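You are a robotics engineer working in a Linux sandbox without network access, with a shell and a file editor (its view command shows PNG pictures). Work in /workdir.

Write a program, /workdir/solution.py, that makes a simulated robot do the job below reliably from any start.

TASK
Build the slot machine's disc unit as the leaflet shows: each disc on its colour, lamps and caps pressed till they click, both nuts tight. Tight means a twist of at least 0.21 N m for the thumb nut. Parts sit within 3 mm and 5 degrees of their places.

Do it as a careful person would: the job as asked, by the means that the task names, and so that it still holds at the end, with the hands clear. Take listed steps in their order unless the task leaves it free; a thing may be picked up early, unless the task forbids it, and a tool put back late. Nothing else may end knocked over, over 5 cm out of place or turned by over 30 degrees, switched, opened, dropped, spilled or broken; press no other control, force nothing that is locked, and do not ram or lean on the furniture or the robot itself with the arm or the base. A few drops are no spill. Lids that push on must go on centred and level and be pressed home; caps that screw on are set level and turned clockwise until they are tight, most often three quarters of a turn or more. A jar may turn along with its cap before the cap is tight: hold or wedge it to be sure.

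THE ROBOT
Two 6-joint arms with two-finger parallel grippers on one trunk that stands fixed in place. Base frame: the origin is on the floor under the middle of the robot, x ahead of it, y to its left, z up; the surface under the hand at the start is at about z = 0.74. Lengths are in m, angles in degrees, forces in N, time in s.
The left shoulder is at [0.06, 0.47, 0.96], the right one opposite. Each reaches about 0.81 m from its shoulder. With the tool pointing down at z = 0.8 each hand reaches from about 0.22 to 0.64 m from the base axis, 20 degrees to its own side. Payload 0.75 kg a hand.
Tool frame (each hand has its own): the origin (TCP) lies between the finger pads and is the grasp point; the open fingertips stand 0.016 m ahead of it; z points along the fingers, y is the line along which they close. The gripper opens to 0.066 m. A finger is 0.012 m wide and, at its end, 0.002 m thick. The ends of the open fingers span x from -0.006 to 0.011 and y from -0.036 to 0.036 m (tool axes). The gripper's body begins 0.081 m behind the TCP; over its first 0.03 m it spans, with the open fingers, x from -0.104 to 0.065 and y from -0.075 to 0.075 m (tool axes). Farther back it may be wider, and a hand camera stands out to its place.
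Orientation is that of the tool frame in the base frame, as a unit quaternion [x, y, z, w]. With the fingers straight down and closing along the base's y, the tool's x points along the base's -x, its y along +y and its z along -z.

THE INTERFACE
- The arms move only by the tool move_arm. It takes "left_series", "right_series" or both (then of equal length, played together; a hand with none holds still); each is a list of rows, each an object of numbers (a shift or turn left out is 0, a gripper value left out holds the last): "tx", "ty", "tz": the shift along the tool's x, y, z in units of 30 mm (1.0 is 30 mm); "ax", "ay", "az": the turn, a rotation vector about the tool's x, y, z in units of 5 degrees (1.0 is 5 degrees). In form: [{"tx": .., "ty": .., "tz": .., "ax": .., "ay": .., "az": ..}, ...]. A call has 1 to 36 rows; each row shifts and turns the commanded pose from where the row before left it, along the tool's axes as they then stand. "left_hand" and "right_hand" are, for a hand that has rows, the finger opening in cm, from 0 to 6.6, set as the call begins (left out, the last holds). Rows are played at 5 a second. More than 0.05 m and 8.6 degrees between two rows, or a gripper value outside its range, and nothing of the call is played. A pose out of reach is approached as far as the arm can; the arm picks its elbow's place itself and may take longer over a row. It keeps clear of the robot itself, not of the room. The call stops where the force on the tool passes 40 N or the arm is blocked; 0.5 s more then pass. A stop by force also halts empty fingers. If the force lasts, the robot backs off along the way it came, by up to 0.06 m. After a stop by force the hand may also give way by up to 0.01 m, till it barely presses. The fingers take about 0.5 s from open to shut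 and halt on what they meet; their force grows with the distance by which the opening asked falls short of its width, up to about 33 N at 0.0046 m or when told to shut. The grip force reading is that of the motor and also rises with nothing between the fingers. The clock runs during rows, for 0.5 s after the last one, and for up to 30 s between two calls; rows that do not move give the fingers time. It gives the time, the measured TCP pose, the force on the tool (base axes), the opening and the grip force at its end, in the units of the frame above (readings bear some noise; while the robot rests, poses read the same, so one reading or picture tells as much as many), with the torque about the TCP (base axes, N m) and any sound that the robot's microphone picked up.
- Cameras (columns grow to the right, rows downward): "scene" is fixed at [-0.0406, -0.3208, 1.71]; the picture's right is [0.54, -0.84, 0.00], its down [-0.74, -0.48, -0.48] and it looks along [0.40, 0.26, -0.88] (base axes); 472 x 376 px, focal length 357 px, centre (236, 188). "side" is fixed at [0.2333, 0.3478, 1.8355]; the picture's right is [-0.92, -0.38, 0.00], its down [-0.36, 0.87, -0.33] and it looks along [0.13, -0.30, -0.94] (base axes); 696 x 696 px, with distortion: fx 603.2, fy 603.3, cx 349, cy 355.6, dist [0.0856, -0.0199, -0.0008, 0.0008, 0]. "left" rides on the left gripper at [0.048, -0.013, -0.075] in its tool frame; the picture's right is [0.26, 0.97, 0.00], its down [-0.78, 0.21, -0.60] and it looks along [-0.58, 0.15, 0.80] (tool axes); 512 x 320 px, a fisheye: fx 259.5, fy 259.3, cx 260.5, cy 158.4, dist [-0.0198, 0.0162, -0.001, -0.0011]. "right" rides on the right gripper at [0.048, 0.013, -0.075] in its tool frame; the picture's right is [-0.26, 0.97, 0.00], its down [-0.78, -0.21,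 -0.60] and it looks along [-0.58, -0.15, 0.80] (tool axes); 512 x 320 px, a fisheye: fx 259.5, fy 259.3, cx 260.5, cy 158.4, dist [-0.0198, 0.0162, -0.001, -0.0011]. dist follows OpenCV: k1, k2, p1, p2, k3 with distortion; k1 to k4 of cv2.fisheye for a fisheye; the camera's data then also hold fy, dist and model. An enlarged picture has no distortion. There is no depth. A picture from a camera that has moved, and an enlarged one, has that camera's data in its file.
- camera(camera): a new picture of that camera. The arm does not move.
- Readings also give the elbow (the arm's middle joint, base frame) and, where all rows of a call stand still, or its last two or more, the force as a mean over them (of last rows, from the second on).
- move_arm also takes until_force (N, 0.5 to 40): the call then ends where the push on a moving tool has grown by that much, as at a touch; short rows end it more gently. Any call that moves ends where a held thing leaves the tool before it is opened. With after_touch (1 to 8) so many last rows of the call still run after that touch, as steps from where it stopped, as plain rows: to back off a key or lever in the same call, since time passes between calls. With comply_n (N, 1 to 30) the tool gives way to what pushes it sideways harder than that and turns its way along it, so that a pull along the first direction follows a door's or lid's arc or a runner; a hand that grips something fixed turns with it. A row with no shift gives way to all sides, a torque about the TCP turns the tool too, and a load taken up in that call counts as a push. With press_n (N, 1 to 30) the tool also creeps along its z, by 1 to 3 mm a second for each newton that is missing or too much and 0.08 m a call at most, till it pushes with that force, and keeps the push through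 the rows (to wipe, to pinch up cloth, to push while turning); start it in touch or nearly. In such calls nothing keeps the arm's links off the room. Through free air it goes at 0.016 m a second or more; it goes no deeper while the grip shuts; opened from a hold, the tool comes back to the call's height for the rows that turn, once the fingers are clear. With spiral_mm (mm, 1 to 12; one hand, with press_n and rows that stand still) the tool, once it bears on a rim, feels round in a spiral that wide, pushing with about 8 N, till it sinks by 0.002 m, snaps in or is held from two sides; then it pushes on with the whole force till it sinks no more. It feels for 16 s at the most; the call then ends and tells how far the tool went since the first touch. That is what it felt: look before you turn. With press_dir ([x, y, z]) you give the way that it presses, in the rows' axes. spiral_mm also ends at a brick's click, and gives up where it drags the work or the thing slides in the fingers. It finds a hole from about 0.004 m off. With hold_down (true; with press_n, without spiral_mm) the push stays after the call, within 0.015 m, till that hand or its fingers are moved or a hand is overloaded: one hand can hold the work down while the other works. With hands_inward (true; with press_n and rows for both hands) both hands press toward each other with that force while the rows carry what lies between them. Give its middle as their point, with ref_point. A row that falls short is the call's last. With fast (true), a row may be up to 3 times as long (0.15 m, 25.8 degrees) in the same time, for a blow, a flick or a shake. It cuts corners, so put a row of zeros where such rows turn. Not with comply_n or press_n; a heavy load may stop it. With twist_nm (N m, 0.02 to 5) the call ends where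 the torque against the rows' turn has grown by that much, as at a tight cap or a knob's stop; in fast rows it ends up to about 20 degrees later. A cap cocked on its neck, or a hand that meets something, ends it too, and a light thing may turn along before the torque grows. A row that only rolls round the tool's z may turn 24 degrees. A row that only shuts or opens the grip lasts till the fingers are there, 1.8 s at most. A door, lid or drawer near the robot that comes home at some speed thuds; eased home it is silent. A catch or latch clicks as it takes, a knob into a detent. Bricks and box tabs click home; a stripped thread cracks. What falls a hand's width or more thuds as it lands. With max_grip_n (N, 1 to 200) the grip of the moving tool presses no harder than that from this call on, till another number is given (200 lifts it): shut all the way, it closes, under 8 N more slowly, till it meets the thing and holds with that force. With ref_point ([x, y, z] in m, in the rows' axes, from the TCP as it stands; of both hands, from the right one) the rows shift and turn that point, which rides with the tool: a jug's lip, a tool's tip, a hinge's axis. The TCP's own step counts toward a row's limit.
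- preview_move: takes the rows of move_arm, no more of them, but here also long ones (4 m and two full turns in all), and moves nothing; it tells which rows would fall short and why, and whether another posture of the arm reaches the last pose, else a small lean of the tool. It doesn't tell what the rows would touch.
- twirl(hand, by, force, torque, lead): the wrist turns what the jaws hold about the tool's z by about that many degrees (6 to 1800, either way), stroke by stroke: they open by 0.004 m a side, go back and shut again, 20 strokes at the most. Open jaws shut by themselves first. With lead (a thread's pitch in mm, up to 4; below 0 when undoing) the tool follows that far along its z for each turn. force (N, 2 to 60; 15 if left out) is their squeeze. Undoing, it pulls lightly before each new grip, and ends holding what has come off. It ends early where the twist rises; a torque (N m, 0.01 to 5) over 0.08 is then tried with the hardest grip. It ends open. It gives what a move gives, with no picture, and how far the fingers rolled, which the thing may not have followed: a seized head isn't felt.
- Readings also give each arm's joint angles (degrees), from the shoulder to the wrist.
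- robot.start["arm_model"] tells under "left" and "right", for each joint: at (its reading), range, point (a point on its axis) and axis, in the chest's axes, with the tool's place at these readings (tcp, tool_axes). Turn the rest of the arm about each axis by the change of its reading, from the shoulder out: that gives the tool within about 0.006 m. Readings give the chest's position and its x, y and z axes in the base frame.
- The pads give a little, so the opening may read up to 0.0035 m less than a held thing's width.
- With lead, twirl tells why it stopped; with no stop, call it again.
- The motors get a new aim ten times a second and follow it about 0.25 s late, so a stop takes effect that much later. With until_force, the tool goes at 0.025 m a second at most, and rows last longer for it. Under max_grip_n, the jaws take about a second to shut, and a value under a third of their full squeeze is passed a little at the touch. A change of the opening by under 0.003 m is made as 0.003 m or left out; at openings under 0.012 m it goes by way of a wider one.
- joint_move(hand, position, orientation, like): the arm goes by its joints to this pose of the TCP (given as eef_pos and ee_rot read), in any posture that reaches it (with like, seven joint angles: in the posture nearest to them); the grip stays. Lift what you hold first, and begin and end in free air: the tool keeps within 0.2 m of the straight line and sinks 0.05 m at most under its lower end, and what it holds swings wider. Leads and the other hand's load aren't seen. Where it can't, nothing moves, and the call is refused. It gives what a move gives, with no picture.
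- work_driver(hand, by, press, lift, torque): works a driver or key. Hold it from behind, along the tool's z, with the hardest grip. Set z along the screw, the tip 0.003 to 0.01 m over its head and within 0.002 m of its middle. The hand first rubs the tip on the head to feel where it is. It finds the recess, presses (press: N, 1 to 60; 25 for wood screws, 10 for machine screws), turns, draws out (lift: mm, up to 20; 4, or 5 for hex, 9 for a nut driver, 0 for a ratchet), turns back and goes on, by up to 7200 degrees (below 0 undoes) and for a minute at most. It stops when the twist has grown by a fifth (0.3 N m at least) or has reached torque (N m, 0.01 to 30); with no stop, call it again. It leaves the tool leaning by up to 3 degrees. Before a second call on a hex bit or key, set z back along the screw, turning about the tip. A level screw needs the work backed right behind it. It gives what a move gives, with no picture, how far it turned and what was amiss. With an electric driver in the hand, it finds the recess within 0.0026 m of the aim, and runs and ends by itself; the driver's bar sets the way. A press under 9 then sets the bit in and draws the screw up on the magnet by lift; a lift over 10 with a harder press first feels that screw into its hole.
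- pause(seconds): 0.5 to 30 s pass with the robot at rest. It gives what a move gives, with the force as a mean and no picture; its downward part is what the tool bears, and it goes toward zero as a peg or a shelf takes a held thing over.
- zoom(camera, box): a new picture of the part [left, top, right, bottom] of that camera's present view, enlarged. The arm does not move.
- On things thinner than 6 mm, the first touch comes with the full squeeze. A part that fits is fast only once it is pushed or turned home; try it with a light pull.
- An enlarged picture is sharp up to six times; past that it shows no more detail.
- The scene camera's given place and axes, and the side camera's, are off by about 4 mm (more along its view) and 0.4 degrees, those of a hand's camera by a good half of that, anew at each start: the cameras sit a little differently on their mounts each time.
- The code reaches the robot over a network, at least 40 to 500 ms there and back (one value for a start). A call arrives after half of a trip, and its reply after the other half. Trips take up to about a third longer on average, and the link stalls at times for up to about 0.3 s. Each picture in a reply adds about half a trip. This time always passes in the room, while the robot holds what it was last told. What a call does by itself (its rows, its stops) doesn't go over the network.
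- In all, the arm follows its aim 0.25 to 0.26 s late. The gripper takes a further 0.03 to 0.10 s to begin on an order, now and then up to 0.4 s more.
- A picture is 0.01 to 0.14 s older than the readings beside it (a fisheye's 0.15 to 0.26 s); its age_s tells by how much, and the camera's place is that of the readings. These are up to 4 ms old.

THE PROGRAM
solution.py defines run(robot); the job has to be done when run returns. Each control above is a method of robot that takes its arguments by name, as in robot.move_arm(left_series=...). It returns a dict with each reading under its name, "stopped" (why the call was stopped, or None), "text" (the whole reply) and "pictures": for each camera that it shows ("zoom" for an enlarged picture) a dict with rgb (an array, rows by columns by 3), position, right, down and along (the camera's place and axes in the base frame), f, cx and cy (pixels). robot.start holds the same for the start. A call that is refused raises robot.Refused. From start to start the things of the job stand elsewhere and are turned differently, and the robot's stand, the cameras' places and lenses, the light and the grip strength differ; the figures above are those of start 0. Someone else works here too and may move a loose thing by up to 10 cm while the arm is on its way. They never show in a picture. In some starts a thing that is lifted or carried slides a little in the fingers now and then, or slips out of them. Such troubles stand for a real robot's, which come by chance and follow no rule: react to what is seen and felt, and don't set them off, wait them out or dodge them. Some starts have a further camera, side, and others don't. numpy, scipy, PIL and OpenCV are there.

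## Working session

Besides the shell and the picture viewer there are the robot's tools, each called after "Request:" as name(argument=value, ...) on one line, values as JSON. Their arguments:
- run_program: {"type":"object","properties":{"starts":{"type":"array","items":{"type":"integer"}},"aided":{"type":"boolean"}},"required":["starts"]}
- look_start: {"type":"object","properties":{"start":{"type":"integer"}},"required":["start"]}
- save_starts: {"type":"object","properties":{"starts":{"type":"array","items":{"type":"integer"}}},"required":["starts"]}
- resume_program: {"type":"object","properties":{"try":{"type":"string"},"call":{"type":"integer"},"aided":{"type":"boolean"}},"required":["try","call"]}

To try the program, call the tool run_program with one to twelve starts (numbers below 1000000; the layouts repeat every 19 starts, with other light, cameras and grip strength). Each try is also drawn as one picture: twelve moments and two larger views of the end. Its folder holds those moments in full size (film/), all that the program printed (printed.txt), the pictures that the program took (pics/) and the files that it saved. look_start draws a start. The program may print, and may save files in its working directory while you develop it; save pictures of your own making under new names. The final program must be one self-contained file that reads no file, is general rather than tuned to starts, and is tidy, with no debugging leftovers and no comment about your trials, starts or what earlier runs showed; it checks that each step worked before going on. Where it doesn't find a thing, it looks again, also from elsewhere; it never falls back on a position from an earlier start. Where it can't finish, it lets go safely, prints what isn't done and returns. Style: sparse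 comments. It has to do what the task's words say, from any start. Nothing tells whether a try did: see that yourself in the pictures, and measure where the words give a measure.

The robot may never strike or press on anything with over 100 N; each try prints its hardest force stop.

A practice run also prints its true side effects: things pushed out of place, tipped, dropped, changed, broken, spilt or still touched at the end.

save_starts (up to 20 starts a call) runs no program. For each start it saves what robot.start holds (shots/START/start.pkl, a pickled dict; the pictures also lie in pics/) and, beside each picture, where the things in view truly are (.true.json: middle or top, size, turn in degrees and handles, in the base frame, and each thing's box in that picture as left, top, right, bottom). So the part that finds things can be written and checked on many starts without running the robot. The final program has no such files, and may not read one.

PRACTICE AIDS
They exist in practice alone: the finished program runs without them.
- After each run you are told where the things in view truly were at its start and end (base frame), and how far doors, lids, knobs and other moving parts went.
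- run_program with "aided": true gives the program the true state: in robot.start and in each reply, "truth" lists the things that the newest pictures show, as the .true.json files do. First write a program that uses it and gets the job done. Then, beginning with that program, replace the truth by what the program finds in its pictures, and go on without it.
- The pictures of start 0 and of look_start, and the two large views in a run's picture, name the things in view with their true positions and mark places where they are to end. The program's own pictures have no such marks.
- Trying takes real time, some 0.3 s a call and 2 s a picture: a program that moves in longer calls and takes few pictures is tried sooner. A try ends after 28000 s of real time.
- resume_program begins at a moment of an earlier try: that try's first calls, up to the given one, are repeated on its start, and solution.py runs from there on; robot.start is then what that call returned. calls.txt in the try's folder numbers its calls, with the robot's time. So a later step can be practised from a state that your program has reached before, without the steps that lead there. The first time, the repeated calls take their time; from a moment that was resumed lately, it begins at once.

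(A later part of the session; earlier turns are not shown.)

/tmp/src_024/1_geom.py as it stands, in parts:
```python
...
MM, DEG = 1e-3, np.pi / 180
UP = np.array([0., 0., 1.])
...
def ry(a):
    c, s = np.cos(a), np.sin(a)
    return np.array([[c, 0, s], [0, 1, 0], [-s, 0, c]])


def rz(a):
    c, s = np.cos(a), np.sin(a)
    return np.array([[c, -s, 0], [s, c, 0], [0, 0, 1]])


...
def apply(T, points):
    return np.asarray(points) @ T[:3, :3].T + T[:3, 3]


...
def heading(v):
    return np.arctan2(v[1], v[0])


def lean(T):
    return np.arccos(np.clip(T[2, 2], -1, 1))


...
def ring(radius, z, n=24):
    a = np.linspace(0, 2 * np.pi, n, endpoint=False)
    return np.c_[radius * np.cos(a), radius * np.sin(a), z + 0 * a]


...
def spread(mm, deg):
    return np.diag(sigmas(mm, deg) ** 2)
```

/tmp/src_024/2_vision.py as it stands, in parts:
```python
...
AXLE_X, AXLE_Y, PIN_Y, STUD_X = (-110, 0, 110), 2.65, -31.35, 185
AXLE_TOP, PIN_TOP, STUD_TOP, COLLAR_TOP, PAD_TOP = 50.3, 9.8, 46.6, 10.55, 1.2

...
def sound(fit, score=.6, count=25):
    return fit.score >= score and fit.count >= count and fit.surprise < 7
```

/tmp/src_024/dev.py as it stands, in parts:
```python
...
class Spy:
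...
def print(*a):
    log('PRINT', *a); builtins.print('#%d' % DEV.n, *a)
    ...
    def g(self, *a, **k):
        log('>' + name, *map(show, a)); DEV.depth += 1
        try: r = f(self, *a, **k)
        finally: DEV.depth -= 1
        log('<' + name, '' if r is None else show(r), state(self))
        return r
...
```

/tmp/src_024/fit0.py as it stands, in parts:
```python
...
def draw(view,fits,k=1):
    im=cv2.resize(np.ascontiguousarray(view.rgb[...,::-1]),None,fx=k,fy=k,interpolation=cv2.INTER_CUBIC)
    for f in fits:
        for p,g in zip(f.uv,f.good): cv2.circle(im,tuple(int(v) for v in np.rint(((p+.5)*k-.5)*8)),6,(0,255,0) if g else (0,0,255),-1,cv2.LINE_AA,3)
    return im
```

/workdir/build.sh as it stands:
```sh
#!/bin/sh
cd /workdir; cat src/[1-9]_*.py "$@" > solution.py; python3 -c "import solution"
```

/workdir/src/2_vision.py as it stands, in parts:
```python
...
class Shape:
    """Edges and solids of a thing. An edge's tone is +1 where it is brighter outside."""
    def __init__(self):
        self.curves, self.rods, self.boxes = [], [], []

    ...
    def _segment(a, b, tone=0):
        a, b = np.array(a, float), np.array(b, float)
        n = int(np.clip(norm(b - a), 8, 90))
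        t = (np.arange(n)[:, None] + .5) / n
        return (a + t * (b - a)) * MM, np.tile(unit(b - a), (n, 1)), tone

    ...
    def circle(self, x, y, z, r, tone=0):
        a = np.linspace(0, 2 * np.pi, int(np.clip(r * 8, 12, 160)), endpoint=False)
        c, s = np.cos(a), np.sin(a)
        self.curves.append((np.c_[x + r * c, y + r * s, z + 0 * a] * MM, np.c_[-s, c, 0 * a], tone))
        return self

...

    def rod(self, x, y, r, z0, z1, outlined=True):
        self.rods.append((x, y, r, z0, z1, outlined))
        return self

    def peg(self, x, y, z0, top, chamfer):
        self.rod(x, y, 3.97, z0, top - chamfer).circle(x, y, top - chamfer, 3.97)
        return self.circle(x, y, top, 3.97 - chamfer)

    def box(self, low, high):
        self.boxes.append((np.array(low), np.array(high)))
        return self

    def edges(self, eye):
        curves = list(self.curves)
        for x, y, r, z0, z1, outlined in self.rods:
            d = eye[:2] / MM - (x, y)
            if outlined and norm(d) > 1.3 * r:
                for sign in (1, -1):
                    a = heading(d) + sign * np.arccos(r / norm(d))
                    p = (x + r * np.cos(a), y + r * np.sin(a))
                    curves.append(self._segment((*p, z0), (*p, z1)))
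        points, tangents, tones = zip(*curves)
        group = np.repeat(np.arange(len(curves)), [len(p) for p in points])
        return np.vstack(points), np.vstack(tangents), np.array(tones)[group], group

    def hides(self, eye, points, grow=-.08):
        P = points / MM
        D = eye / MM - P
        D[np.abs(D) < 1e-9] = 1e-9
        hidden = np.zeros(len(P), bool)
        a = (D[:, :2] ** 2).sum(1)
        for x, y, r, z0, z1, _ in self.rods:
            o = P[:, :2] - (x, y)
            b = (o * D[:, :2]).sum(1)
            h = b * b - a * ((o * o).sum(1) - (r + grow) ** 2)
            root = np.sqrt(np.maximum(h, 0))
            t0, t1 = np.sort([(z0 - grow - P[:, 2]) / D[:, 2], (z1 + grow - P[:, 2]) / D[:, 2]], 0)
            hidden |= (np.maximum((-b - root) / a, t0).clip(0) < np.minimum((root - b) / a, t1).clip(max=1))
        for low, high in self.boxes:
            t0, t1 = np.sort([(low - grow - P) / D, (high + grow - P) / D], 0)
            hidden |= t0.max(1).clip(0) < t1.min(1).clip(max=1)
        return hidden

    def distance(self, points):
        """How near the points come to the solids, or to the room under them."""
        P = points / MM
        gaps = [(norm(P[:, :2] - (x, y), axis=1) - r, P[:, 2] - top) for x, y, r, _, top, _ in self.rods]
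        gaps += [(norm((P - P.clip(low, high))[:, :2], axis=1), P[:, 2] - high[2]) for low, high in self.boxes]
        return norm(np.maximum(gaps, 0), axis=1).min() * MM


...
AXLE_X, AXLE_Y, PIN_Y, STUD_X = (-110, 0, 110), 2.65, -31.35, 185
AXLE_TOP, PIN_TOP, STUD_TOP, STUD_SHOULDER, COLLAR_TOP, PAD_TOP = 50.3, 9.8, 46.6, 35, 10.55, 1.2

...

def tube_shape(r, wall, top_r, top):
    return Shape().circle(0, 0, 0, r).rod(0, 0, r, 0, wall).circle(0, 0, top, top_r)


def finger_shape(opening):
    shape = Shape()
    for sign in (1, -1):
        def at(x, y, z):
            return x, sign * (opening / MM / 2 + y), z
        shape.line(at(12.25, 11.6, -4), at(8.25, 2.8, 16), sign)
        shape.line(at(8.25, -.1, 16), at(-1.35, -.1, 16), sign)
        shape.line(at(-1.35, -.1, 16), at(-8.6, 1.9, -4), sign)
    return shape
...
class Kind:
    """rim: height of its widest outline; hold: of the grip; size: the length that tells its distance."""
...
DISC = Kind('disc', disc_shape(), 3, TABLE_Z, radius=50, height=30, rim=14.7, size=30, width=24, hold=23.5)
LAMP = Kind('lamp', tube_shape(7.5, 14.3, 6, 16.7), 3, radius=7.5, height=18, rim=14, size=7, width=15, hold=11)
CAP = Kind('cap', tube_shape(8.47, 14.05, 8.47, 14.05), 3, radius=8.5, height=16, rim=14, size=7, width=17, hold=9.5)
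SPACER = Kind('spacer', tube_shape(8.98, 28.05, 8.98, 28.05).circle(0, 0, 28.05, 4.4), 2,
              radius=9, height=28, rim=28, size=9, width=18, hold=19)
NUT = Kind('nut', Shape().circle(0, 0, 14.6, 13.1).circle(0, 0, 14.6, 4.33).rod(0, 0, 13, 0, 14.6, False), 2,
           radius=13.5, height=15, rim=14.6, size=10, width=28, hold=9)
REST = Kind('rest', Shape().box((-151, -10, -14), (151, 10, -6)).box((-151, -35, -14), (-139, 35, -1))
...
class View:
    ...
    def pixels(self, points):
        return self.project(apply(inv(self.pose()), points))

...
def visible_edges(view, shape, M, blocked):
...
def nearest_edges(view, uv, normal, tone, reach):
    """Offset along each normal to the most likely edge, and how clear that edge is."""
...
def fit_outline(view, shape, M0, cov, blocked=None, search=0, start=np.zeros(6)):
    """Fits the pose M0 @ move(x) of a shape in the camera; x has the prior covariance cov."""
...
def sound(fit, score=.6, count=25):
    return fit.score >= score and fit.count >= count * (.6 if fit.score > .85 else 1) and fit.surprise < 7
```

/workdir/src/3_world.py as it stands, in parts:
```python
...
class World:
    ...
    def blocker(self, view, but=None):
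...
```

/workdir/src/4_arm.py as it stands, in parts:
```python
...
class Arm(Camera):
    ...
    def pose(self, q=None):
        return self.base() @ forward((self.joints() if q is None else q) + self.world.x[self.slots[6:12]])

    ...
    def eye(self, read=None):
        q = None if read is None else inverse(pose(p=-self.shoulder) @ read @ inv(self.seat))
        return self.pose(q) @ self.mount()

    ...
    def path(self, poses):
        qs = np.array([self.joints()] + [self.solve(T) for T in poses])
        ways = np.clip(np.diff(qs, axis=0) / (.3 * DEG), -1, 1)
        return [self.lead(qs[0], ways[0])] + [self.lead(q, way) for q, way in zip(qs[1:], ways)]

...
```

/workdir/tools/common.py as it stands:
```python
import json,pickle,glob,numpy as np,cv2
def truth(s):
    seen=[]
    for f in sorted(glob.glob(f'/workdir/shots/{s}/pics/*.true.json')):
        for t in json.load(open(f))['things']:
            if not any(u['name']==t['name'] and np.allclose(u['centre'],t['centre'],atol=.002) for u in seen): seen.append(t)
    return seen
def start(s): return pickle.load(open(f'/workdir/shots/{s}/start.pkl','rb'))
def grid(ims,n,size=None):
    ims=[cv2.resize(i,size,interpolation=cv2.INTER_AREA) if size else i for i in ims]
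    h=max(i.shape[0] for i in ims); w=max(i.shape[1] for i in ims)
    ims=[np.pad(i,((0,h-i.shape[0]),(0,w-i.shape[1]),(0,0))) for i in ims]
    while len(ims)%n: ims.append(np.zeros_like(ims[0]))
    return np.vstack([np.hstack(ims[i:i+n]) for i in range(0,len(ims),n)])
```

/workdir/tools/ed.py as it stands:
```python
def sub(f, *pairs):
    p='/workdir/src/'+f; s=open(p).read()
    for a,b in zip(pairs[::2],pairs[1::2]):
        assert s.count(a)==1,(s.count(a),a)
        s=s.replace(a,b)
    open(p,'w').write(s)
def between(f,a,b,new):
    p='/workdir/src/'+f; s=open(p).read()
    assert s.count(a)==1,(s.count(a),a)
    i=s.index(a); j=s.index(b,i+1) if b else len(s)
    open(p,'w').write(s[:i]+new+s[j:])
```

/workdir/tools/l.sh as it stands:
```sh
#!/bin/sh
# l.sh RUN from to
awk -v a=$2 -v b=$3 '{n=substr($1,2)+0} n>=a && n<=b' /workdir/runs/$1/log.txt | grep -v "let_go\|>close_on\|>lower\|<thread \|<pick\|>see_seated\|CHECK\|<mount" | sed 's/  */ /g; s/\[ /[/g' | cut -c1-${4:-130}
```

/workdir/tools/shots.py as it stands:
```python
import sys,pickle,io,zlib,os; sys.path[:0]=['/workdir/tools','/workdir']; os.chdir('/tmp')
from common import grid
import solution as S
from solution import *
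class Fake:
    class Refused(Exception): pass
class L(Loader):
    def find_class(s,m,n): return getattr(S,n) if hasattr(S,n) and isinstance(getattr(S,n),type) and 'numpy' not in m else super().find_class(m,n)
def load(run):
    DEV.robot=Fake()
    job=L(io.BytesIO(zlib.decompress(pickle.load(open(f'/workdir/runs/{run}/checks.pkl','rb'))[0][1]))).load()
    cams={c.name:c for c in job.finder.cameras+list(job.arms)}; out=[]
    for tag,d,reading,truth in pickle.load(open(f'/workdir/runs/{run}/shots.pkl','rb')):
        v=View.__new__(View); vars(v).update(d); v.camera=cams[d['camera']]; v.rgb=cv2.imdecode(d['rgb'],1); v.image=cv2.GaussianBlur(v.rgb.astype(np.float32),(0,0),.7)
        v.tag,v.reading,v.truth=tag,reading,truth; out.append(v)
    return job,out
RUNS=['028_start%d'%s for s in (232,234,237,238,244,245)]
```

View /tmp/v.png

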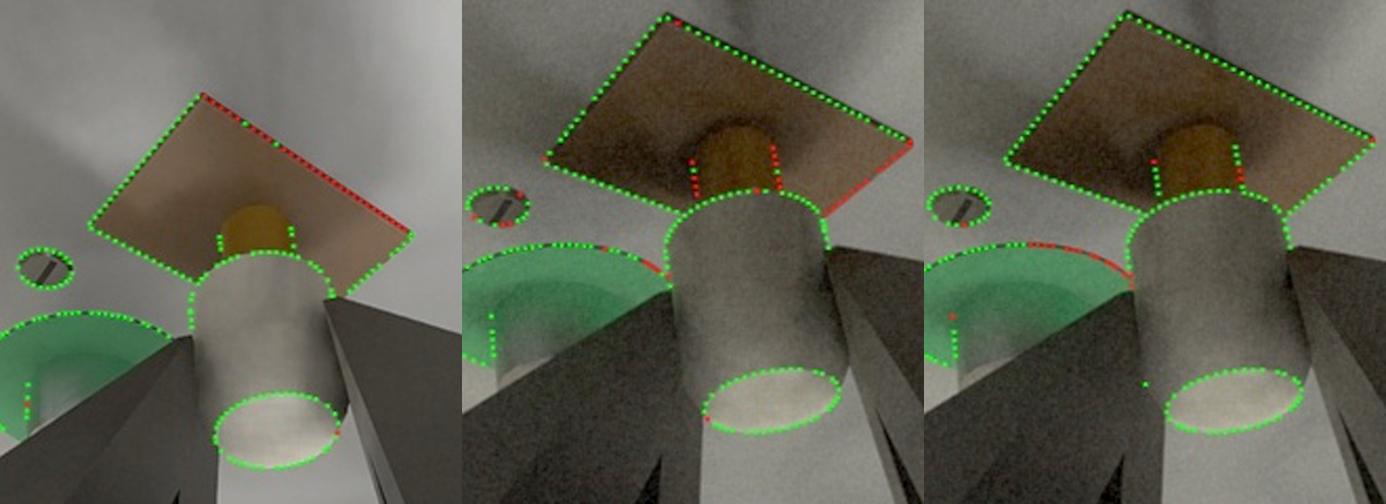

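```bash
cd /workdir && sed -i "s/def find_class(s,m,n): return /def find_class(s,m,n): return Fake.Refused if n=='Refused' else /" tools/shots.py && sh tools/l.sh 028_start244 60 100 130 | head -16; tail -3 runs/028_start244/calls.txt | cut -c1-150; python3 - <<'EOF'
import sys; sys.path.insert(0,'/workdir/tools')
from shots import *
ims=[]
for r in RUNS[:4]:
    job,vs=load(r)
    for v in [v for v in vs if v.tag=='close'][1::2]:
        im=cv2.resize(v.rgb[...,::-1],(150,150),interpolation=cv2.INTER_AREA); cv2.putText(im,'%s %d'%(v.truth['name'].split()[-1],v.truth['tilt']),(2,10),0,.35,(0,255,255),1); ims.append(im)
cv2.imwrite('/tmp/v.png',grid(ims,9))
EOF
```

```text
#60 t68 fit blue disc 0.09 n47 s4.2 [4.7 1. 3.3 0. -0.2 0. ] err [-57.5 6.5 3.4] z 0.755 tilt 0.2/0
#60 t68 fit blue disc 0.57 n250 s7.7 [39.6 -3. 2.1 -0. -0.1 0.1] err [-22.7 2.5 2.2] z 0.755 tilt 0.1/0
#60 t68 PRINT Trouble the blue disc is not where it was
#60 t68 >pick right nut 0
#63 t76 fit nut 1.00 n138 s1.5 [0.5 1.7 -0.2 -0. 0. -0. ] err [-0.9 -0.9 -0.4] z 0.751 tilt 0.0/0
#66 t79 approach 1 True [-0.3 -0.6 -0.2]
#68 t80 fit nut 1.00 n138 s0.8 [-0.4 -0.1 0.1 -0. 0. 0. ] err [-1.4 -1.7 0.1] z 0.751 tilt 0.1/0
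#70 t84 <close_on r w27.2 g24 F[-1.9 -2.5 -0.4] Mz0.05 h-28.1
#73 t89 DROP nut [403.8 -91.4 846.9]
#73 t89 >pick right nut -0.0873
#75 t93 fit nut 1.00 n138 s1.5 [-2.4 1.4 -1.1 -0. 0. 0. ] err [-1.6 -1.1 -0.7] z 0.751 tilt 0.0/0
#78 t96 approach 1 True [0.5 0.7 -0.2]
#80 t96 fit nut 1.00 n138 s1.7 [0.1 0. 0.8 -0. 0. -0. ] err [-1.1 -0.9 -0. ] z 0.751 tilt 0.0/0
#82 t101 <close_on r w26.9 g24 F[0.5 -0.6 1.4] Mz-0.03 h-28.3
#85 t106 DROP nut [391.6 -141.8 797. ]
#85 t106 >pick right spacer 0
255 348.5 s zoom
256 351.2 s move_arm
257 351.2 s zoom
```

View /tmp/v.png

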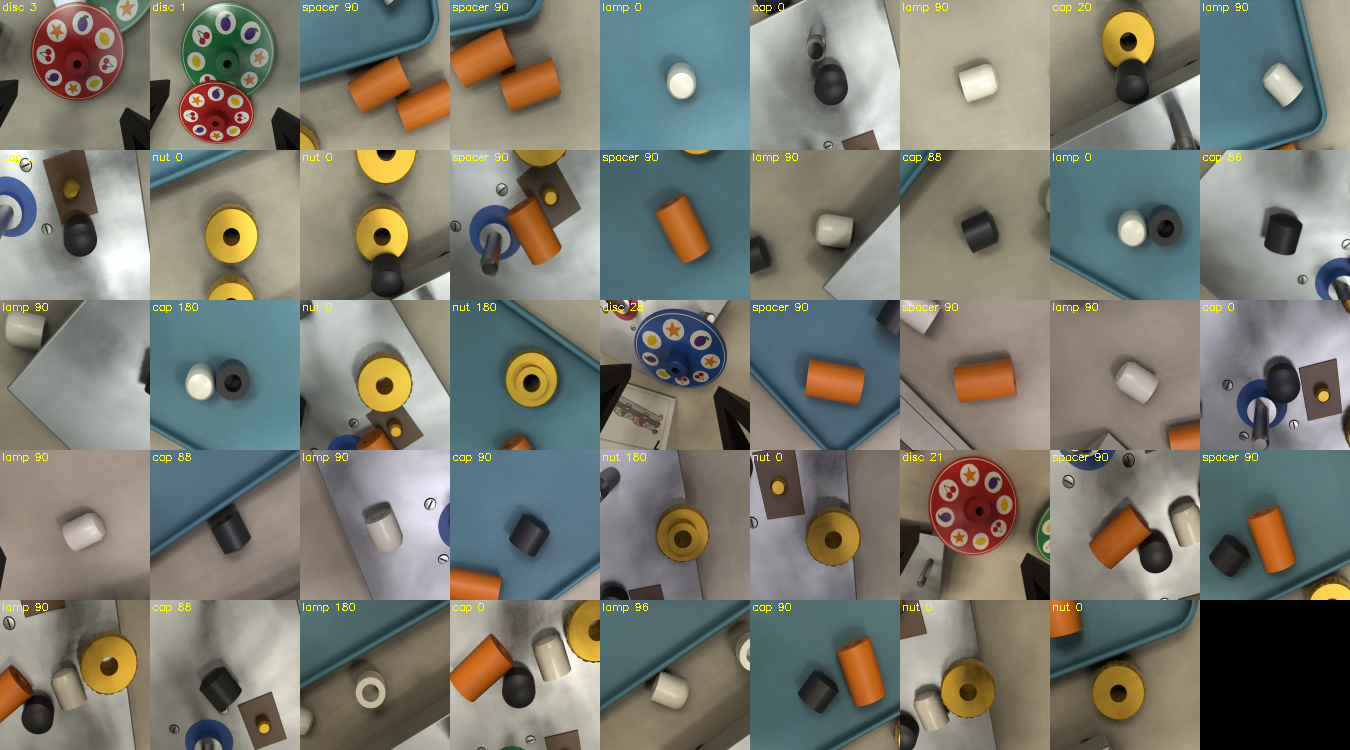

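```bash
cd /workdir && ls runs/028_start244/film | head -20; grep -c "err" runs/028_start244/log.txt; sh tools/l.sh 028_start244 86 130 130 | grep fit | head -5; grep ODD runs/028_start244/log.txt | cut -c1-150| head -5; python3 -c "
import cv2
a=cv2.imread('/workdir/runs/028_start244/film.png'); print(a.shape); s=1200/a.shape[1]; cv2.imwrite('/tmp/v.png',cv2.resize(a,None,fx=s,fy=s,interpolation=cv2.INTER_AREA))"
```

```text
00_0s.png
01_19s.png
02_46s.png
03_68s.png
04_89s.png
05_112s.png
06_133s.png
07_170s.png
08_199s.png
09_236s.png
10_297s.png
11_351s.png
52
#87 t110 fit spacer 0.97 n173 s2.6 [2.2 -0.6 -0.9 -0.2 0. 0. ] err [-0.5 -0.9 -0.5] z 0.758 tilt 0.2/0
#92 t113 fit spacer 0.97 n187 s1.4 [-0.3 -0.2 -0.3 -0.1 0.1 0. ] err [-0.8 -0.3 -0.5] z 0.758 tilt 0.2/0
#99 t126 fit spacer 0.98 n175 s0.8 [0. 0.1 0.3 -0.1 -0. -0. ] err [-0.5 -0.5 -0.8] z 0.758 tilt 0.1/0
#104 t129 fit spacer 0.96 n182 s0.7 [0.1 0.1 0.1 -0. 0. 0. ] err [-0.5 -0.3 -0.7] z 0.758 tilt 0.1/0
#111 t143 fit cap 0.99 n117 s1.5 [1.2 -0.3 -0. -0. -0. -0. ] err [0.5 0.2 -1.3] z 0.752 tilt 0.0/0
(1000, 1280, 3)
```

View /tmp/v.png

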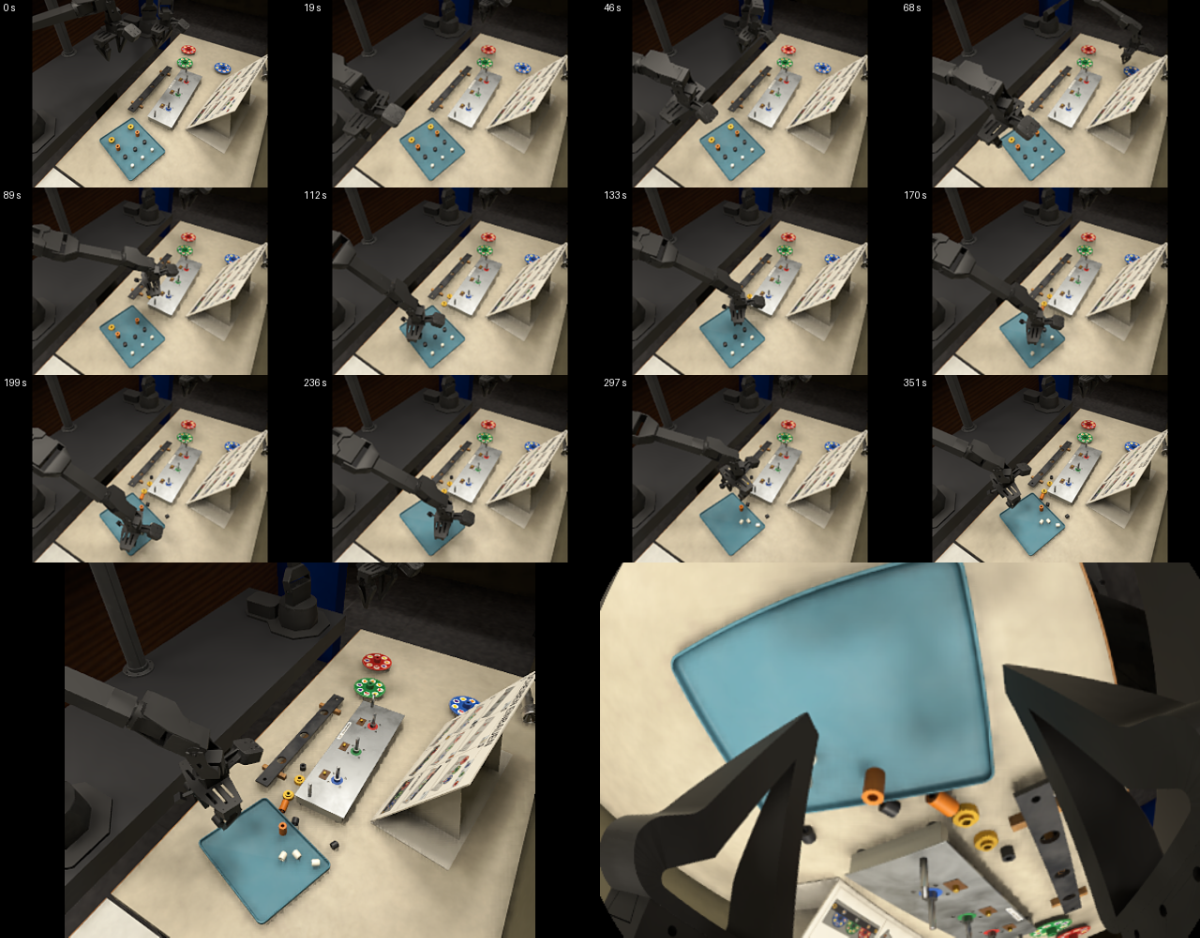

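```bash
cd /workdir && python3 - <<'EOF'
import sys; sys.path.insert(0,'/workdir/tools')
from shots import *
al=[]
for r in RUNS[:4]:
    job,vs=load(r); al+=[v for v in vs if v.tag=='close'][1::2]
ims=[]
for i in (6,15,31,38,19,21):
    v=al[i]; print(i,v.rgb.shape,v.f[0]/norm(v.pose()[:3,3]-v.truth['centre'])/1e3)
    c=v.pixels(np.array(v.truth['centre'])).astype(int)
    ims.append((255*(v.rgb[c[1]-150:c[1]+150,c[0]-150:c[0]+150,::-1]/255.)**.7).astype(np.uint8))
cv2.imwrite('/tmp/v.png',grid(ims,3))
EOF
```

```text
#0 6 (512, 512, 3) 6.041779723596797
#0 15 (512, 512, 3) 5.992668978889418
#0 31 (512, 512, 3) 6.134442433772216
#0 38 (512, 512, 3) 6.075966867960206
#0 19 (512, 512, 3) 6.053429578290385
#0 21 (512, 512, 3) 5.978294844463258
```

View /tmp/v.png

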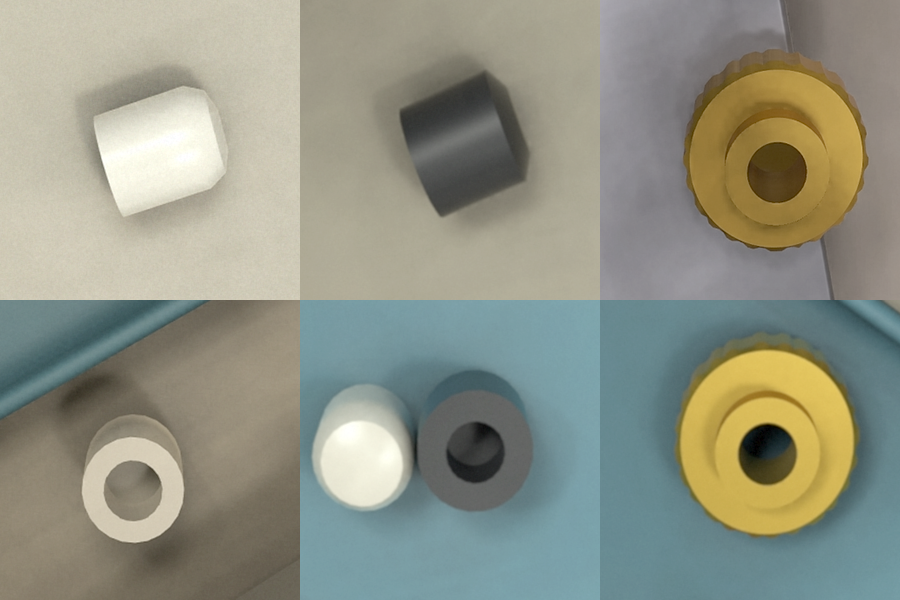

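```bash
cd /workdir && cat > /tmp/e1.py <<'EOF'
import sys; sys.path.insert(0,'/workdir/tools')
from ed import *
sub('2_vision.py', "self.curves, self.rods, self.boxes = [], [], []", "self.curves, self.flanks, self.rods, self.boxes = [], [], [], []",
"""    def rod(self, x, y, r, z0, z1, outlined=True):
        self.rods.append((x, y, r, z0, z1, outlined))
        return self
""", """    def rod(self, x, y, r, z0, z1, outlined=True):
        self.rods.append((x, y, r, z0, z1))
        return self.flank(r, z0, r, z1, x, y) if outlined else self

    def flank(self, r0, z0, r1, z1, x=0, y=0):
        self.flanks.append((x, y, r0, z0, r1, z1))
        return self
""", """        for x, y, r, z0, z1, outlined in self.rods:
            d = eye[:2] / MM - (x, y)
            if outlined and norm(d) > 1.3 * r:
                for sign in (1, -1):
                    a = heading(d) + sign * np.arccos(r / norm(d))
                    p = (x + r * np.cos(a), y + r * np.sin(a))
                    curves.append(self._segment((*p, z0), (*p, z1)))
""", """        for x, y, r0, z0, r1, z1 in self.flanks:
            d = eye[:2] / MM - (x, y)
            r = r0 + (r1 - r0) * (eye[2] / MM - z0) / (z1 - z0)
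            if norm(d) > 1.3 * abs(r):
                for sign in (1, -1):
                    out = rz(heading(d) + sign * np.arccos(r / norm(d)))[:, 0]
                    curves.append(self._segment((x, y, z0) + r0 * out, (x, y, z1) + r1 * out))
""", "for x, y, r, z0, z1, _ in self.rods:", "for x, y, r, z0, z1 in self.rods:", "for x, y, r, _, top, _ in self.rods]", "for x, y, r, _, top in self.rods]",
"""def tube_shape(r, wall, top_r, top):
    return Shape().circle(0, 0, 0, r).rod(0, 0, r, 0, wall).circle(0, 0, top, top_r)
""", """def tube_shape(r, wall, top_r, top):
    return Shape().circle(0, 0, 0, 4.35).circle(0, 0, 0, r).rod(0, 0, r, 0, wall).circle(0, 0, top, top_r)


def lamp_shape():
    return tube_shape(7.5, 14.3, 6, 16.7).flank(7.5, 14.3, 6, 16.7).flank(6, 16.7, 0, 18).rod(0, 0, 6, 14, 16.7, False)


def nut_shape(br=7.5, bz=5):
    shape = tube_shape(br, bz, 13.1, 14.6).circle(0, 0, 14.6, 4.33).circle(0, 0, bz, 13.1)
    return shape.rod(0, 0, 13.1, bz, 14.6, False).rod(0, 0, 13.6, bz + 1.6, 13, False)
""", "Kind('lamp', tube_shape(7.5, 14.3, 6, 16.7), 3,", "Kind('lamp', lamp_shape(), 3,",
"CAP = Kind('cap', tube_shape(8.47, 14.05, 8.47, 14.05), 3, radius", "CAP = Kind('cap', tube_shape(8.47, 14.05, 8.47, 14.05).flank(8.47, 14.05, 0, 16), 3,\n           radius",
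"""NUT = Kind('nut', Shape().circle(0, 0, 14.6, 13.1).circle(0, 0, 14.6, 4.33).rod(0, 0, 13, 0, 14.6, False), 2,
           radius""", "NUT = Kind('nut', nut_shape(), 2, radius")
EOF
python3 /tmp/e1.py && ./build.sh src/dev.py && cat > /tmp/t1.py <<'EOF'
import sys; sys.path.insert(0,'/workdir/tools')
from shots import *
from builtins import print
from multiprocessing import Pool
KINDS={'fruit disc':DISC,'lamp':LAMP,'hub cap':CAP,'spacer':SPACER,'thumb nut':NUT}
ATT=[np.eye(3),ry(np.pi)]+[rz(a*DEG)@ry(np.pi/2) for a in range(0,360,30)]
def one(r):
    job,vs=load(r); out=[]; ims=[]; rng=np.random.default_rng(1)
    for v in [v for v in vs if v.tag=='close']:
        job.world.reading=v.reading; k=KINDS[v.truth['name']]; c=np.array(v.truth['centre']); e=v.pose()[:3,3]
        c0=c+rng.normal(0,.002,3)
        if e[2]>.99: c0=e+(c0-e)*(e[2]-.758)/(e[2]-c0[2])
        t=time.time()
        fits=[fit_outline(v,k.shape,inv(v.pose())@pose(R,c0-R[:,2]*k.height/2),spread(15,(15,15,.01)),job.world.blocker(v),110) for R in ATT]
        fits=sorted([f for f in fits if f.count],key=lambda f:-f.score)
        if not fits: out.append('%s none'%k.name); continue
        f=fits[0]; T=v.pose()@f.M
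        rival=[g for g in fits if (abs if k is SPACER else float)(g.M[:3,2]@f.M[:3,2])<.5][0]
        out.append('%-6s %3d/%3d %.2f n%3d vs %.2f n%3d dz%+3.0f %s'%(k.name,lean(T)/DEG,v.truth['tilt'],f.score,f.count,rival.score,rival.count,(apply(T,(0,0,k.height/2))-c)[2]*1e3,'!' if abs(lean(T)/DEG-v.truth['tilt'])>12 else ' '))
    return out
for o in Pool(5).map(one,[r for r in RUNS if '244' not in r]):
    for a,b in zip(o[::2],o[1::2]): print(a,'|',b[7:])
EOF
time python3 /tmp/t1.py
```

```text
disc     2/  3 0.93 n517 vs 0.36 n 36 dz -0   |   2/  3 0.96 n586 vs 0.40 n 36 dz -1  
disc     1/  1 0.90 n 80 vs 0.38 n 38 dz -0   |   1/  1 0.93 n169 vs 0.84 n 43 dz -1  
spacer  90/ 90 0.93 n132 vs 0.43 n 49 dz +1   |  92/ 90 0.92 n123 vs 0.37 n 61 dz +0  
spacer  89/ 90 0.89 n129 vs 0.45 n 55 dz +0   |  90/ 90 1.00 n134 vs 0.36 n 59 dz +0  
lamp     0/  0 0.98 n 82 vs 0.43 n 42 dz +1   |   0/  0 1.00 n 92 vs 0.54 n 58 dz -0  
cap none |   0/  0 0.95 n109 vs 0.75 n113 dz -0  
lamp    89/ 90 0.85 n 84 vs 0.58 n 61 dz +3   |  90/ 90 0.78 n 80 vs 0.76 n 90 dz +1  
cap      6/ 20 0.72 n 57 vs 0.70 n 23 dz -0 ! |   3/ 20 0.53 n 62 vs 0.40 n 41 dz -6 !
lamp    88/ 90 0.86 n 78 vs 0.77 n 81 dz +1   |  82/ 90 0.71 n 81 vs 0.65 n 73 dz +1  
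cap none |   4/  5 0.93 n112 vs 0.71 n109 dz -0  
nut      0/  0 1.00 n129 vs 0.70 n131 dz -0   |   0/  0 1.00 n138 vs 0.41 n 81 dz -0  
nut      0/  0 0.88 n113 vs 0.65 n121 dz -0   |   0/  0 0.87 n120 vs 0.48 n 95 dz -0  
spacer none |  90/ 90 0.97 n164 vs 0.54 n 51 dz -0  
spacer  89/ 90 0.99 n122 vs 0.48 n 54 dz +1   |  90/ 90 0.97 n166 vs 0.46 n 63 dz +0  
lamp    85/ 90 0.91 n 29 vs 0.66 n 65 dz+17   |  90/ 90 0.78 n 81 vs 0.71 n 83 dz +1  
cap     83/ 88 0.70 n 66 vs 0.58 n 67 dz -9   |  87/ 88 0.62 n 72 vs 0.50 n 65 dz -4  
lamp     0/  0 0.83 n 71 vs 0.55 n 52 dz +1   |   0/  0 0.96 n 88 vs 0.37 n 41 dz +0  
cap none |  86/ 86 0.83 n 95 vs 0.66 n 94 dz -1  
lamp none | ne
cap    179/180 0.96 n128 vs 0.95 n 92 dz -1   |   0/180 0.94 n105 vs 0.91 n134 dz +2 !
nut none |   0/  0 1.00 n138 vs 0.53 n108 dz +0  
nut      0/180 0.80 n103 vs 0.78 n151 dz -4 ! |   0/180 0.78 n107 vs 0.68 n139 dz -4 !
disc    21/ 28 0.50 n148 vs 0.49 n 31 dz-43   | 152/ 28 0.91 n 51 vs 0.64 n 35 dz -3 !
spacer  90/ 90 1.00 n119 vs 0.48 n 59 dz -0   |  90/ 90 1.00 n136 vs 0.27 n 47 dz +0  
spacer  90/ 90 0.99 n150 vs 0.29 n 46 dz +0   |  89/ 90 0.89 n147 vs 0.22 n 39 dz -1  
lamp    94/ 90 0.85 n 88 vs 0.50 n 57 dz +2   |  82/ 90 0.61 n 75 vs 0.49 n 51 dz +1  
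cap none |   0/  0 0.94 n106 vs 0.73 n107 dz -1  
lamp    90/ 90 0.92 n 86 vs 0.53 n 46 dz +2   |  90/ 90 0.93 n101 vs 0.42 n 56 dz +1  
cap     88/ 88 0.83 n 89 vs 0.65 n 72 dz -2   |  88/ 88 0.48 n 59 vs 0.40 n 55 dz -1  
lamp none |  89/ 90 0.91 n124 vs 0.58 n 60 dz +1  
cap     85/ 90 0.66 n 63 vs 0.52 n 63 dz -1   |  85/ 90 0.58 n 62 vs 0.31 n 34 dz -0  
nut none | 176/180 0.72 n147 vs 0.54 n 75 dz +1  
nut none |   0/  0 0.99 n137 vs 0.41 n 81 dz -1  
disc     2/ 21 0.75 n436 vs 0.32 n 30 dz -0 ! |  86/ 21 0.45 n 28 vs 0.36 n 32 dz+16 !
spacer none |  91/ 90 0.34 n 45 vs 0.24 n 36 dz +2  
spacer  87/ 90 0.96 n110 vs 0.48 n 55 dz -0   |  90/ 90 1.00 n174 vs 0.25 n 43 dz +0  
lamp none |  90/ 90 0.91 n 99 vs 0.53 n 73 dz +1  
cap none |  85/ 88 0.73 n 82 vs 0.43 n 61 dz +1  
lamp   178/180 1.00 n 95 vs 0.54 n 43 dz -1   | 179/180 0.98 n105 vs 0.61 n 59 dz -0  
cap none |   0/  0 0.91 n107 vs 0.70 n106 dz -1  
lamp    91/ 96 0.84 n 73 vs 0.74 n 71 dz +2   |  95/ 96 0.88 n120 vs 0.53 n 56 dz +1  
cap     86/ 90 0.69 n 67 vs 0.61 n 66 dz -1   |  90/ 90 0.80 n 86 vs 0.50 n 59 dz -0  
nut      0/  0 0.99 n130 vs 0.52 n 99 dz -1   |   5/  0 0.63 n 98 vs 0.38 n 78 dz +3  
nut      0/  0 1.00 n125 vs 0.69 n129 dz -0   |   0/  0 0.99 n137 vs 0.51 n101 dz -0  
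spacer none |  88/ 90 0.30 n 46 vs 0.30 n 41 dz -3  
spacer  84/ 90 0.42 n 50 vs 0.30 n  8 dz -0   |  89/ 90 1.00 n173 vs 0.38 n 53 dz -0  
lamp    88/ 90 0.77 n 79 vs 0.75 n 76 dz +5   |  89/ 90 0.88 n120 vs 0.53 n 61 dz +2  
cap     99/ 88 0.65 n 76 vs 0.65 n 72 dz -5   |  88/ 88 0.79 n109 vs 0.78 n 83 dz -2  
lamp none |  91/ 91 0.80 n 95 vs 0.60 n 71 dz +1  
cap     86/ 90 0.79 n 89 vs 0.68 n 21 dz +5   |  86/ 90 0.69 n 81 vs 0.55 n 71 dz -2  
lamp    89/ 90 0.95 n103 vs 0.85 n 84 dz +2   |  84/ 90 0.43 n 44 vs 0.40 n 53 dz -3  
cap none |  86/ 87 0.75 n102 vs 0.48 n 53 dz -0  
nut     19/ 38 0.44 n 70 vs 0.35 n 44 dz+20 ! |  90/ 38 0.28 n 54 vs 0.27 n 41 dz -5 !
nut      0/180 0.80 n103 vs 0.77 n145 dz -6 ! |   0/180 0.78 n108 vs 0.68 n139 dz -6 !
real	0m21.168s
user	0m39.250s
sys	0m0.687s
```

```bash
cd /workdir && cat > /tmp/t2.py <<'EOF'
import sys; sys.path.insert(0,'/workdir/tools')
from shots import *
from builtins import print
from multiprocessing import Pool
from scipy.optimize import minimize
np.set_printoptions(precision=2)
ATT=[np.eye(3),ry(np.pi)]+[rz(a*DEG)@ry(np.pi/2) for a in range(0,360,15)]
def tube(r,wall,tr,top,b): return Shape().circle(0, 0, 0, b).circle(0, 0, 0, r).rod(0, 0, r, 0, wall).circle(0, 0, top, tr)
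def lamp(wall,tr,top,apex,b): return tube(7.5,wall,tr,top,b).flank(7.5,wall,tr,top).flank(tr,top,0,apex).rod(0,0,tr,14,top,False)
def cap(wall,apex,b): return tube(8.47,wall,8.47,wall,b).flank(8.47,wall,0,apex)
def nut(br,bz,b): return tube(br,bz,13.1,14.6,b).circle(0,0,14.6,4.33).circle(0,0,bz,13.1).rod(0,0,13.1,bz,14.6,False).rod(0,0,13.6,bz+1.6,13,False)
JOBS={'lamp':(LAMP,lamp,[14.3,6,16.7,18,4.35]),'hub cap':(CAP,cap,[14.05,16,4.35]),'thumb nut':(NUT,nut,[7.5,5,4.33])}
def one(name):
    k,make,p0=JOBS[name]; data=[]
    for r in RUNS:
        if '244' in r: continue
        job,vs=load(r)
        for v in vs:
            if v.tag!='close' or v.truth['name']!=name or v.truth['tilt'] not in (0,180,86,87,88,90,91) or k is NUT and v.truth['tilt']==0: continue
            c=np.array(v.truth['centre'])
            fits=[fit_outline(v,k.shape,inv(v.pose())@pose(R,c-R[:,2]*k.height/2),spread(3,(5,5,.01)),None,60) for R in ATT if abs(lean(R)/DEG-v.truth['tilt'])<10]
            f=max(fits,key=lambda f:f.score)
            if f.score>.6: data.append((v,f.M))
    def cost(p,draw=None):
        sh=make(*p); tot=[]
        for v,M in data:
            f=fit_outline(v,sh,M,spread(3,(3,3,.01)))
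            P,uv,n,t,g=visible_edges(v,sh,f.M,None); m,cl=nearest_edges(v,uv,n,t,3)
            tot.append((np.minimum(abs(m),2)*cl).sum()/cl.sum())
            if draw is not None:
                im=np.ascontiguousarray((255*(v.rgb[...,::-1]/255.)**.7).astype(np.uint8))
                for q,g in zip(f.uv,f.good): cv2.circle(im,tuple(int(a) for a in np.rint(q*8)),4,(0,255,0) if g else (0,0,255),-1,cv2.LINE_AA,3)
                c=f.uv.mean(0).astype(int).clip(110,400); draw.append(im[c[1]-110:c[1]+110,c[0]-110:c[0]+110])
        return np.mean(tot)
    p0=np.array(p0,float); r=minimize(cost,p0,method='Nelder-Mead',options=dict(initial_simplex=np.vstack([p0,p0+.4*np.eye(len(p0))]),maxfev=110))
    print(name,len(data),cost(p0),r.fun,r.x); d=[]; cost(r.x,d); return d[1::max(1,len(d)//7)][:7] if k is not NUT else d[:4]
cv2.imwrite('/tmp/v.png',grid(sum(Pool(3).map(one,JOBS),[]),6))
EOF
time python3 /tmp/t2.py
```

```text
thumb nut 6 0.45255745927657376 0.12504688271165043 [7.76 5.01 4.37]
hub cap 25 0.40034958850128793 0.3633282050669237 [14.16 15.91  4.25]
lamp 26 0.3454305261089353 0.2684781054584845 [14.03  6.01 16.85 17.91  4.29]
real	0m35.329s
user	1m5.274s
sys	0m0.706s
```

View /tmp/v.png

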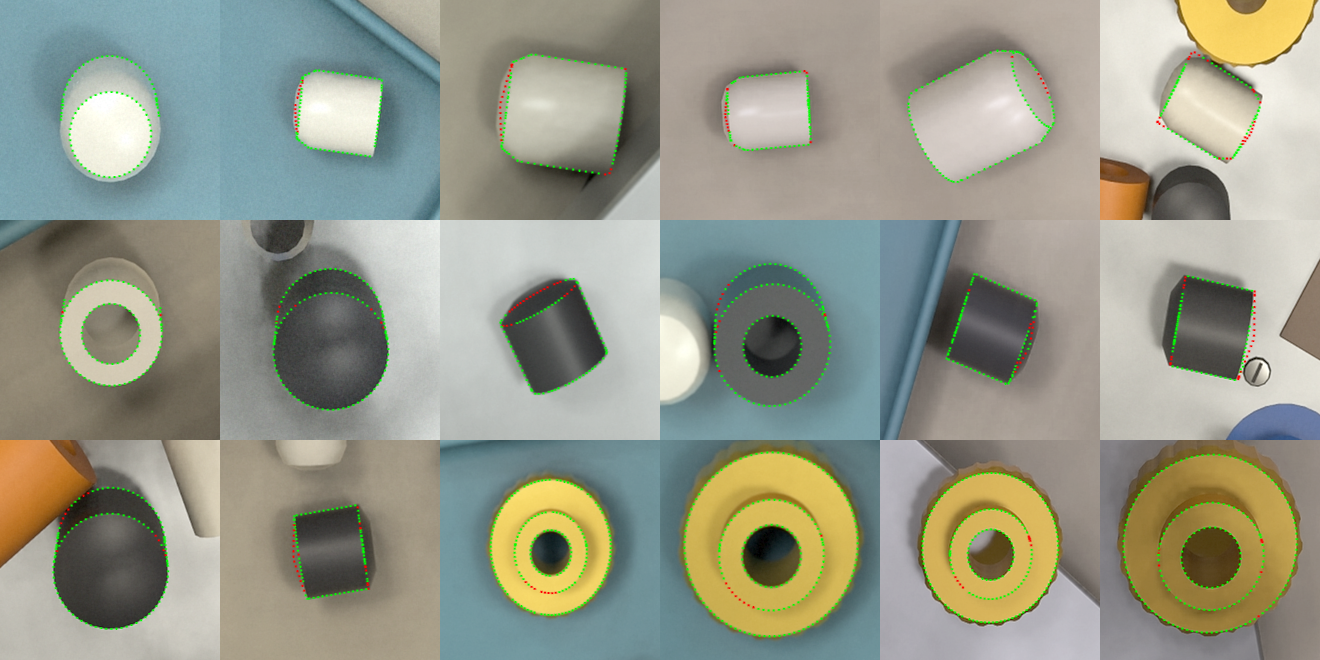

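```bash
cd /workdir && cp /tmp/src_024/2_vision.py src/2_vision.py && cat > /tmp/e1.py <<'EOF'
import sys; sys.path.insert(0,'/workdir/tools')
from ed import *
sub('2_vision.py', """    return fit.score >= score and fit.count >= count and fit.surprise < 7
""", """    return fit.score >= score and fit.count >= count * (.6 if fit.score > .85 else 1) and fit.surprise < 7
""", "AXLE_TOP, PIN_TOP, STUD_TOP, COLLAR_TOP, PAD_TOP = 50.3, 9.8, 46.6, 10.55, 1.2",
    "AXLE_TOP, PIN_TOP, STUD_TOP, STUD_SHOULDER, COLLAR_TOP, PAD_TOP = 50.3, 9.8, 46.6, 35, 10.55, 1.2",
"self.curves, self.rods, self.boxes = [], [], []", "self.curves, self.rods, self.boxes, self.profile = [], [], [], []",
"""    def box(self, low, high):""", '''    def turned(self, *profile):
        """A convex body round the z axis, by r, z and whether that corner shows other than in silhouette."""
        self.profile = profile
        return self

    def box(self, low, high):''',
"""        points, tangents, tones = zip(*curves)
""", """        out, below = ring(1, 0, 90), None
        for (r0, z0, crisp), (r1, z1, _) in zip(self.profile, self.profile[1:]):
            facing = (out @ eye / MM - r0) * (z1 - z0) > (r1 - r0) * (eye[2] / MM - z0)
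            curves += [self._segment(r0 * v + z0 * UP, r1 * v + z1 * UP) for v in out[facing != np.roll(facing, 1)]]
            if r0:
                seen = out[facing | below if crisp else facing != below]
                curves.append(((r0 * seen + z0 * UP) * MM, seen @ rz(np.pi / 2).T, 0))
            below = facing
        points, tangents, tones = zip(*curves)
""",
"""def tube_shape(r, wall, top_r, top):
    return Shape().circle(0, 0, 0, r).rod(0, 0, r, 0, wall).circle(0, 0, top, top_r)
""", """def domed_shape(*dome):
    (r, wall, _), top = dome[0], dome[-1][1]
    return Shape().rod(0, 0, r, 0, wall, False).turned((0, 0, 0), (4.3, 0, 1), (r, 0, 1), *dome, (0, top, 0))


def tube_shape(r, wall, top_r, top):
    shape = Shape().circle(0, 0, 0, r).rod(0, 0, r, 0, wall).circle(0, 0, top, top_r)
    return shape.circle(0, 0, 0, 4.37).circle(0, 0, top, 4.37)


def nut_shape():
    shape = tube_shape(7.76, 5, 13.1, 14.6).circle(0, 0, 5, 13.1)
    return shape.rod(0, 0, 13.1, 5, 14.6, False).rod(0, 0, 13.6, 6.6, 13, False)
""", "LAMP = Kind('lamp', tube_shape(7.5, 14.3, 6, 16.7), 3, radius", "LAMP = Kind('lamp', domed_shape((7.5, 14, 0), (6, 16.8, 1), (3, 18, 0)), 3,\n            radius",
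"CAP = Kind('cap', tube_shape(8.47, 14.05, 8.47, 14.05), 3, radius", "CAP = Kind('cap', domed_shape((8.47, 14.05, 1), (4.5, 16, 0)), 3,\n           radius",
"tube_shape(8.98, 28.05, 8.98, 28.05).circle(0, 0, 28.05, 4.4), 2,\n              radius", "tube_shape(8.98, 28.05, 8.98, 28.05), 2, radius",
"""NUT = Kind('nut', Shape().circle(0, 0, 14.6, 13.1).circle(0, 0, 14.6, 4.33).rod(0, 0, 13, 0, 14.6, False), 2,
           radius""", "NUT = Kind('nut', nut_shape(), 2, radius")
EOF
python3 /tmp/e1.py && ./build.sh src/dev.py && python3 - <<'EOF'
s=open('/tmp/t2.py').read()
a=s.index('def lamp('); b=s.index('def one')
s=s[:a]+'''def lamp(wall,tr,top,ar,apex): return domed_shape((7.5,wall,0),(tr,top,1),(ar,apex,0))
def cap(wall,ar,apex): return domed_shape((8.47,wall,1),(ar,apex,0))
JOBS={'lamp':(LAMP,lamp,[14,6,16.8,3,18]),'hub cap':(CAP,cap,[14.05,4.5,16])}
'''+s[b:]
open('/tmp/t2.py','w').write(s.replace('len(d)//7)][:7]','len(d)//6)][:6]'))
EOF
python3 /tmp/t2.py
```

```text
hub cap 26 0.31745085605247847 0.25684296229790077 [14.14  4.86 16.11]
lamp 26 0.1633628052127093 0.1598164743770694 [13.97  6.   16.82  2.99 18.02]
```

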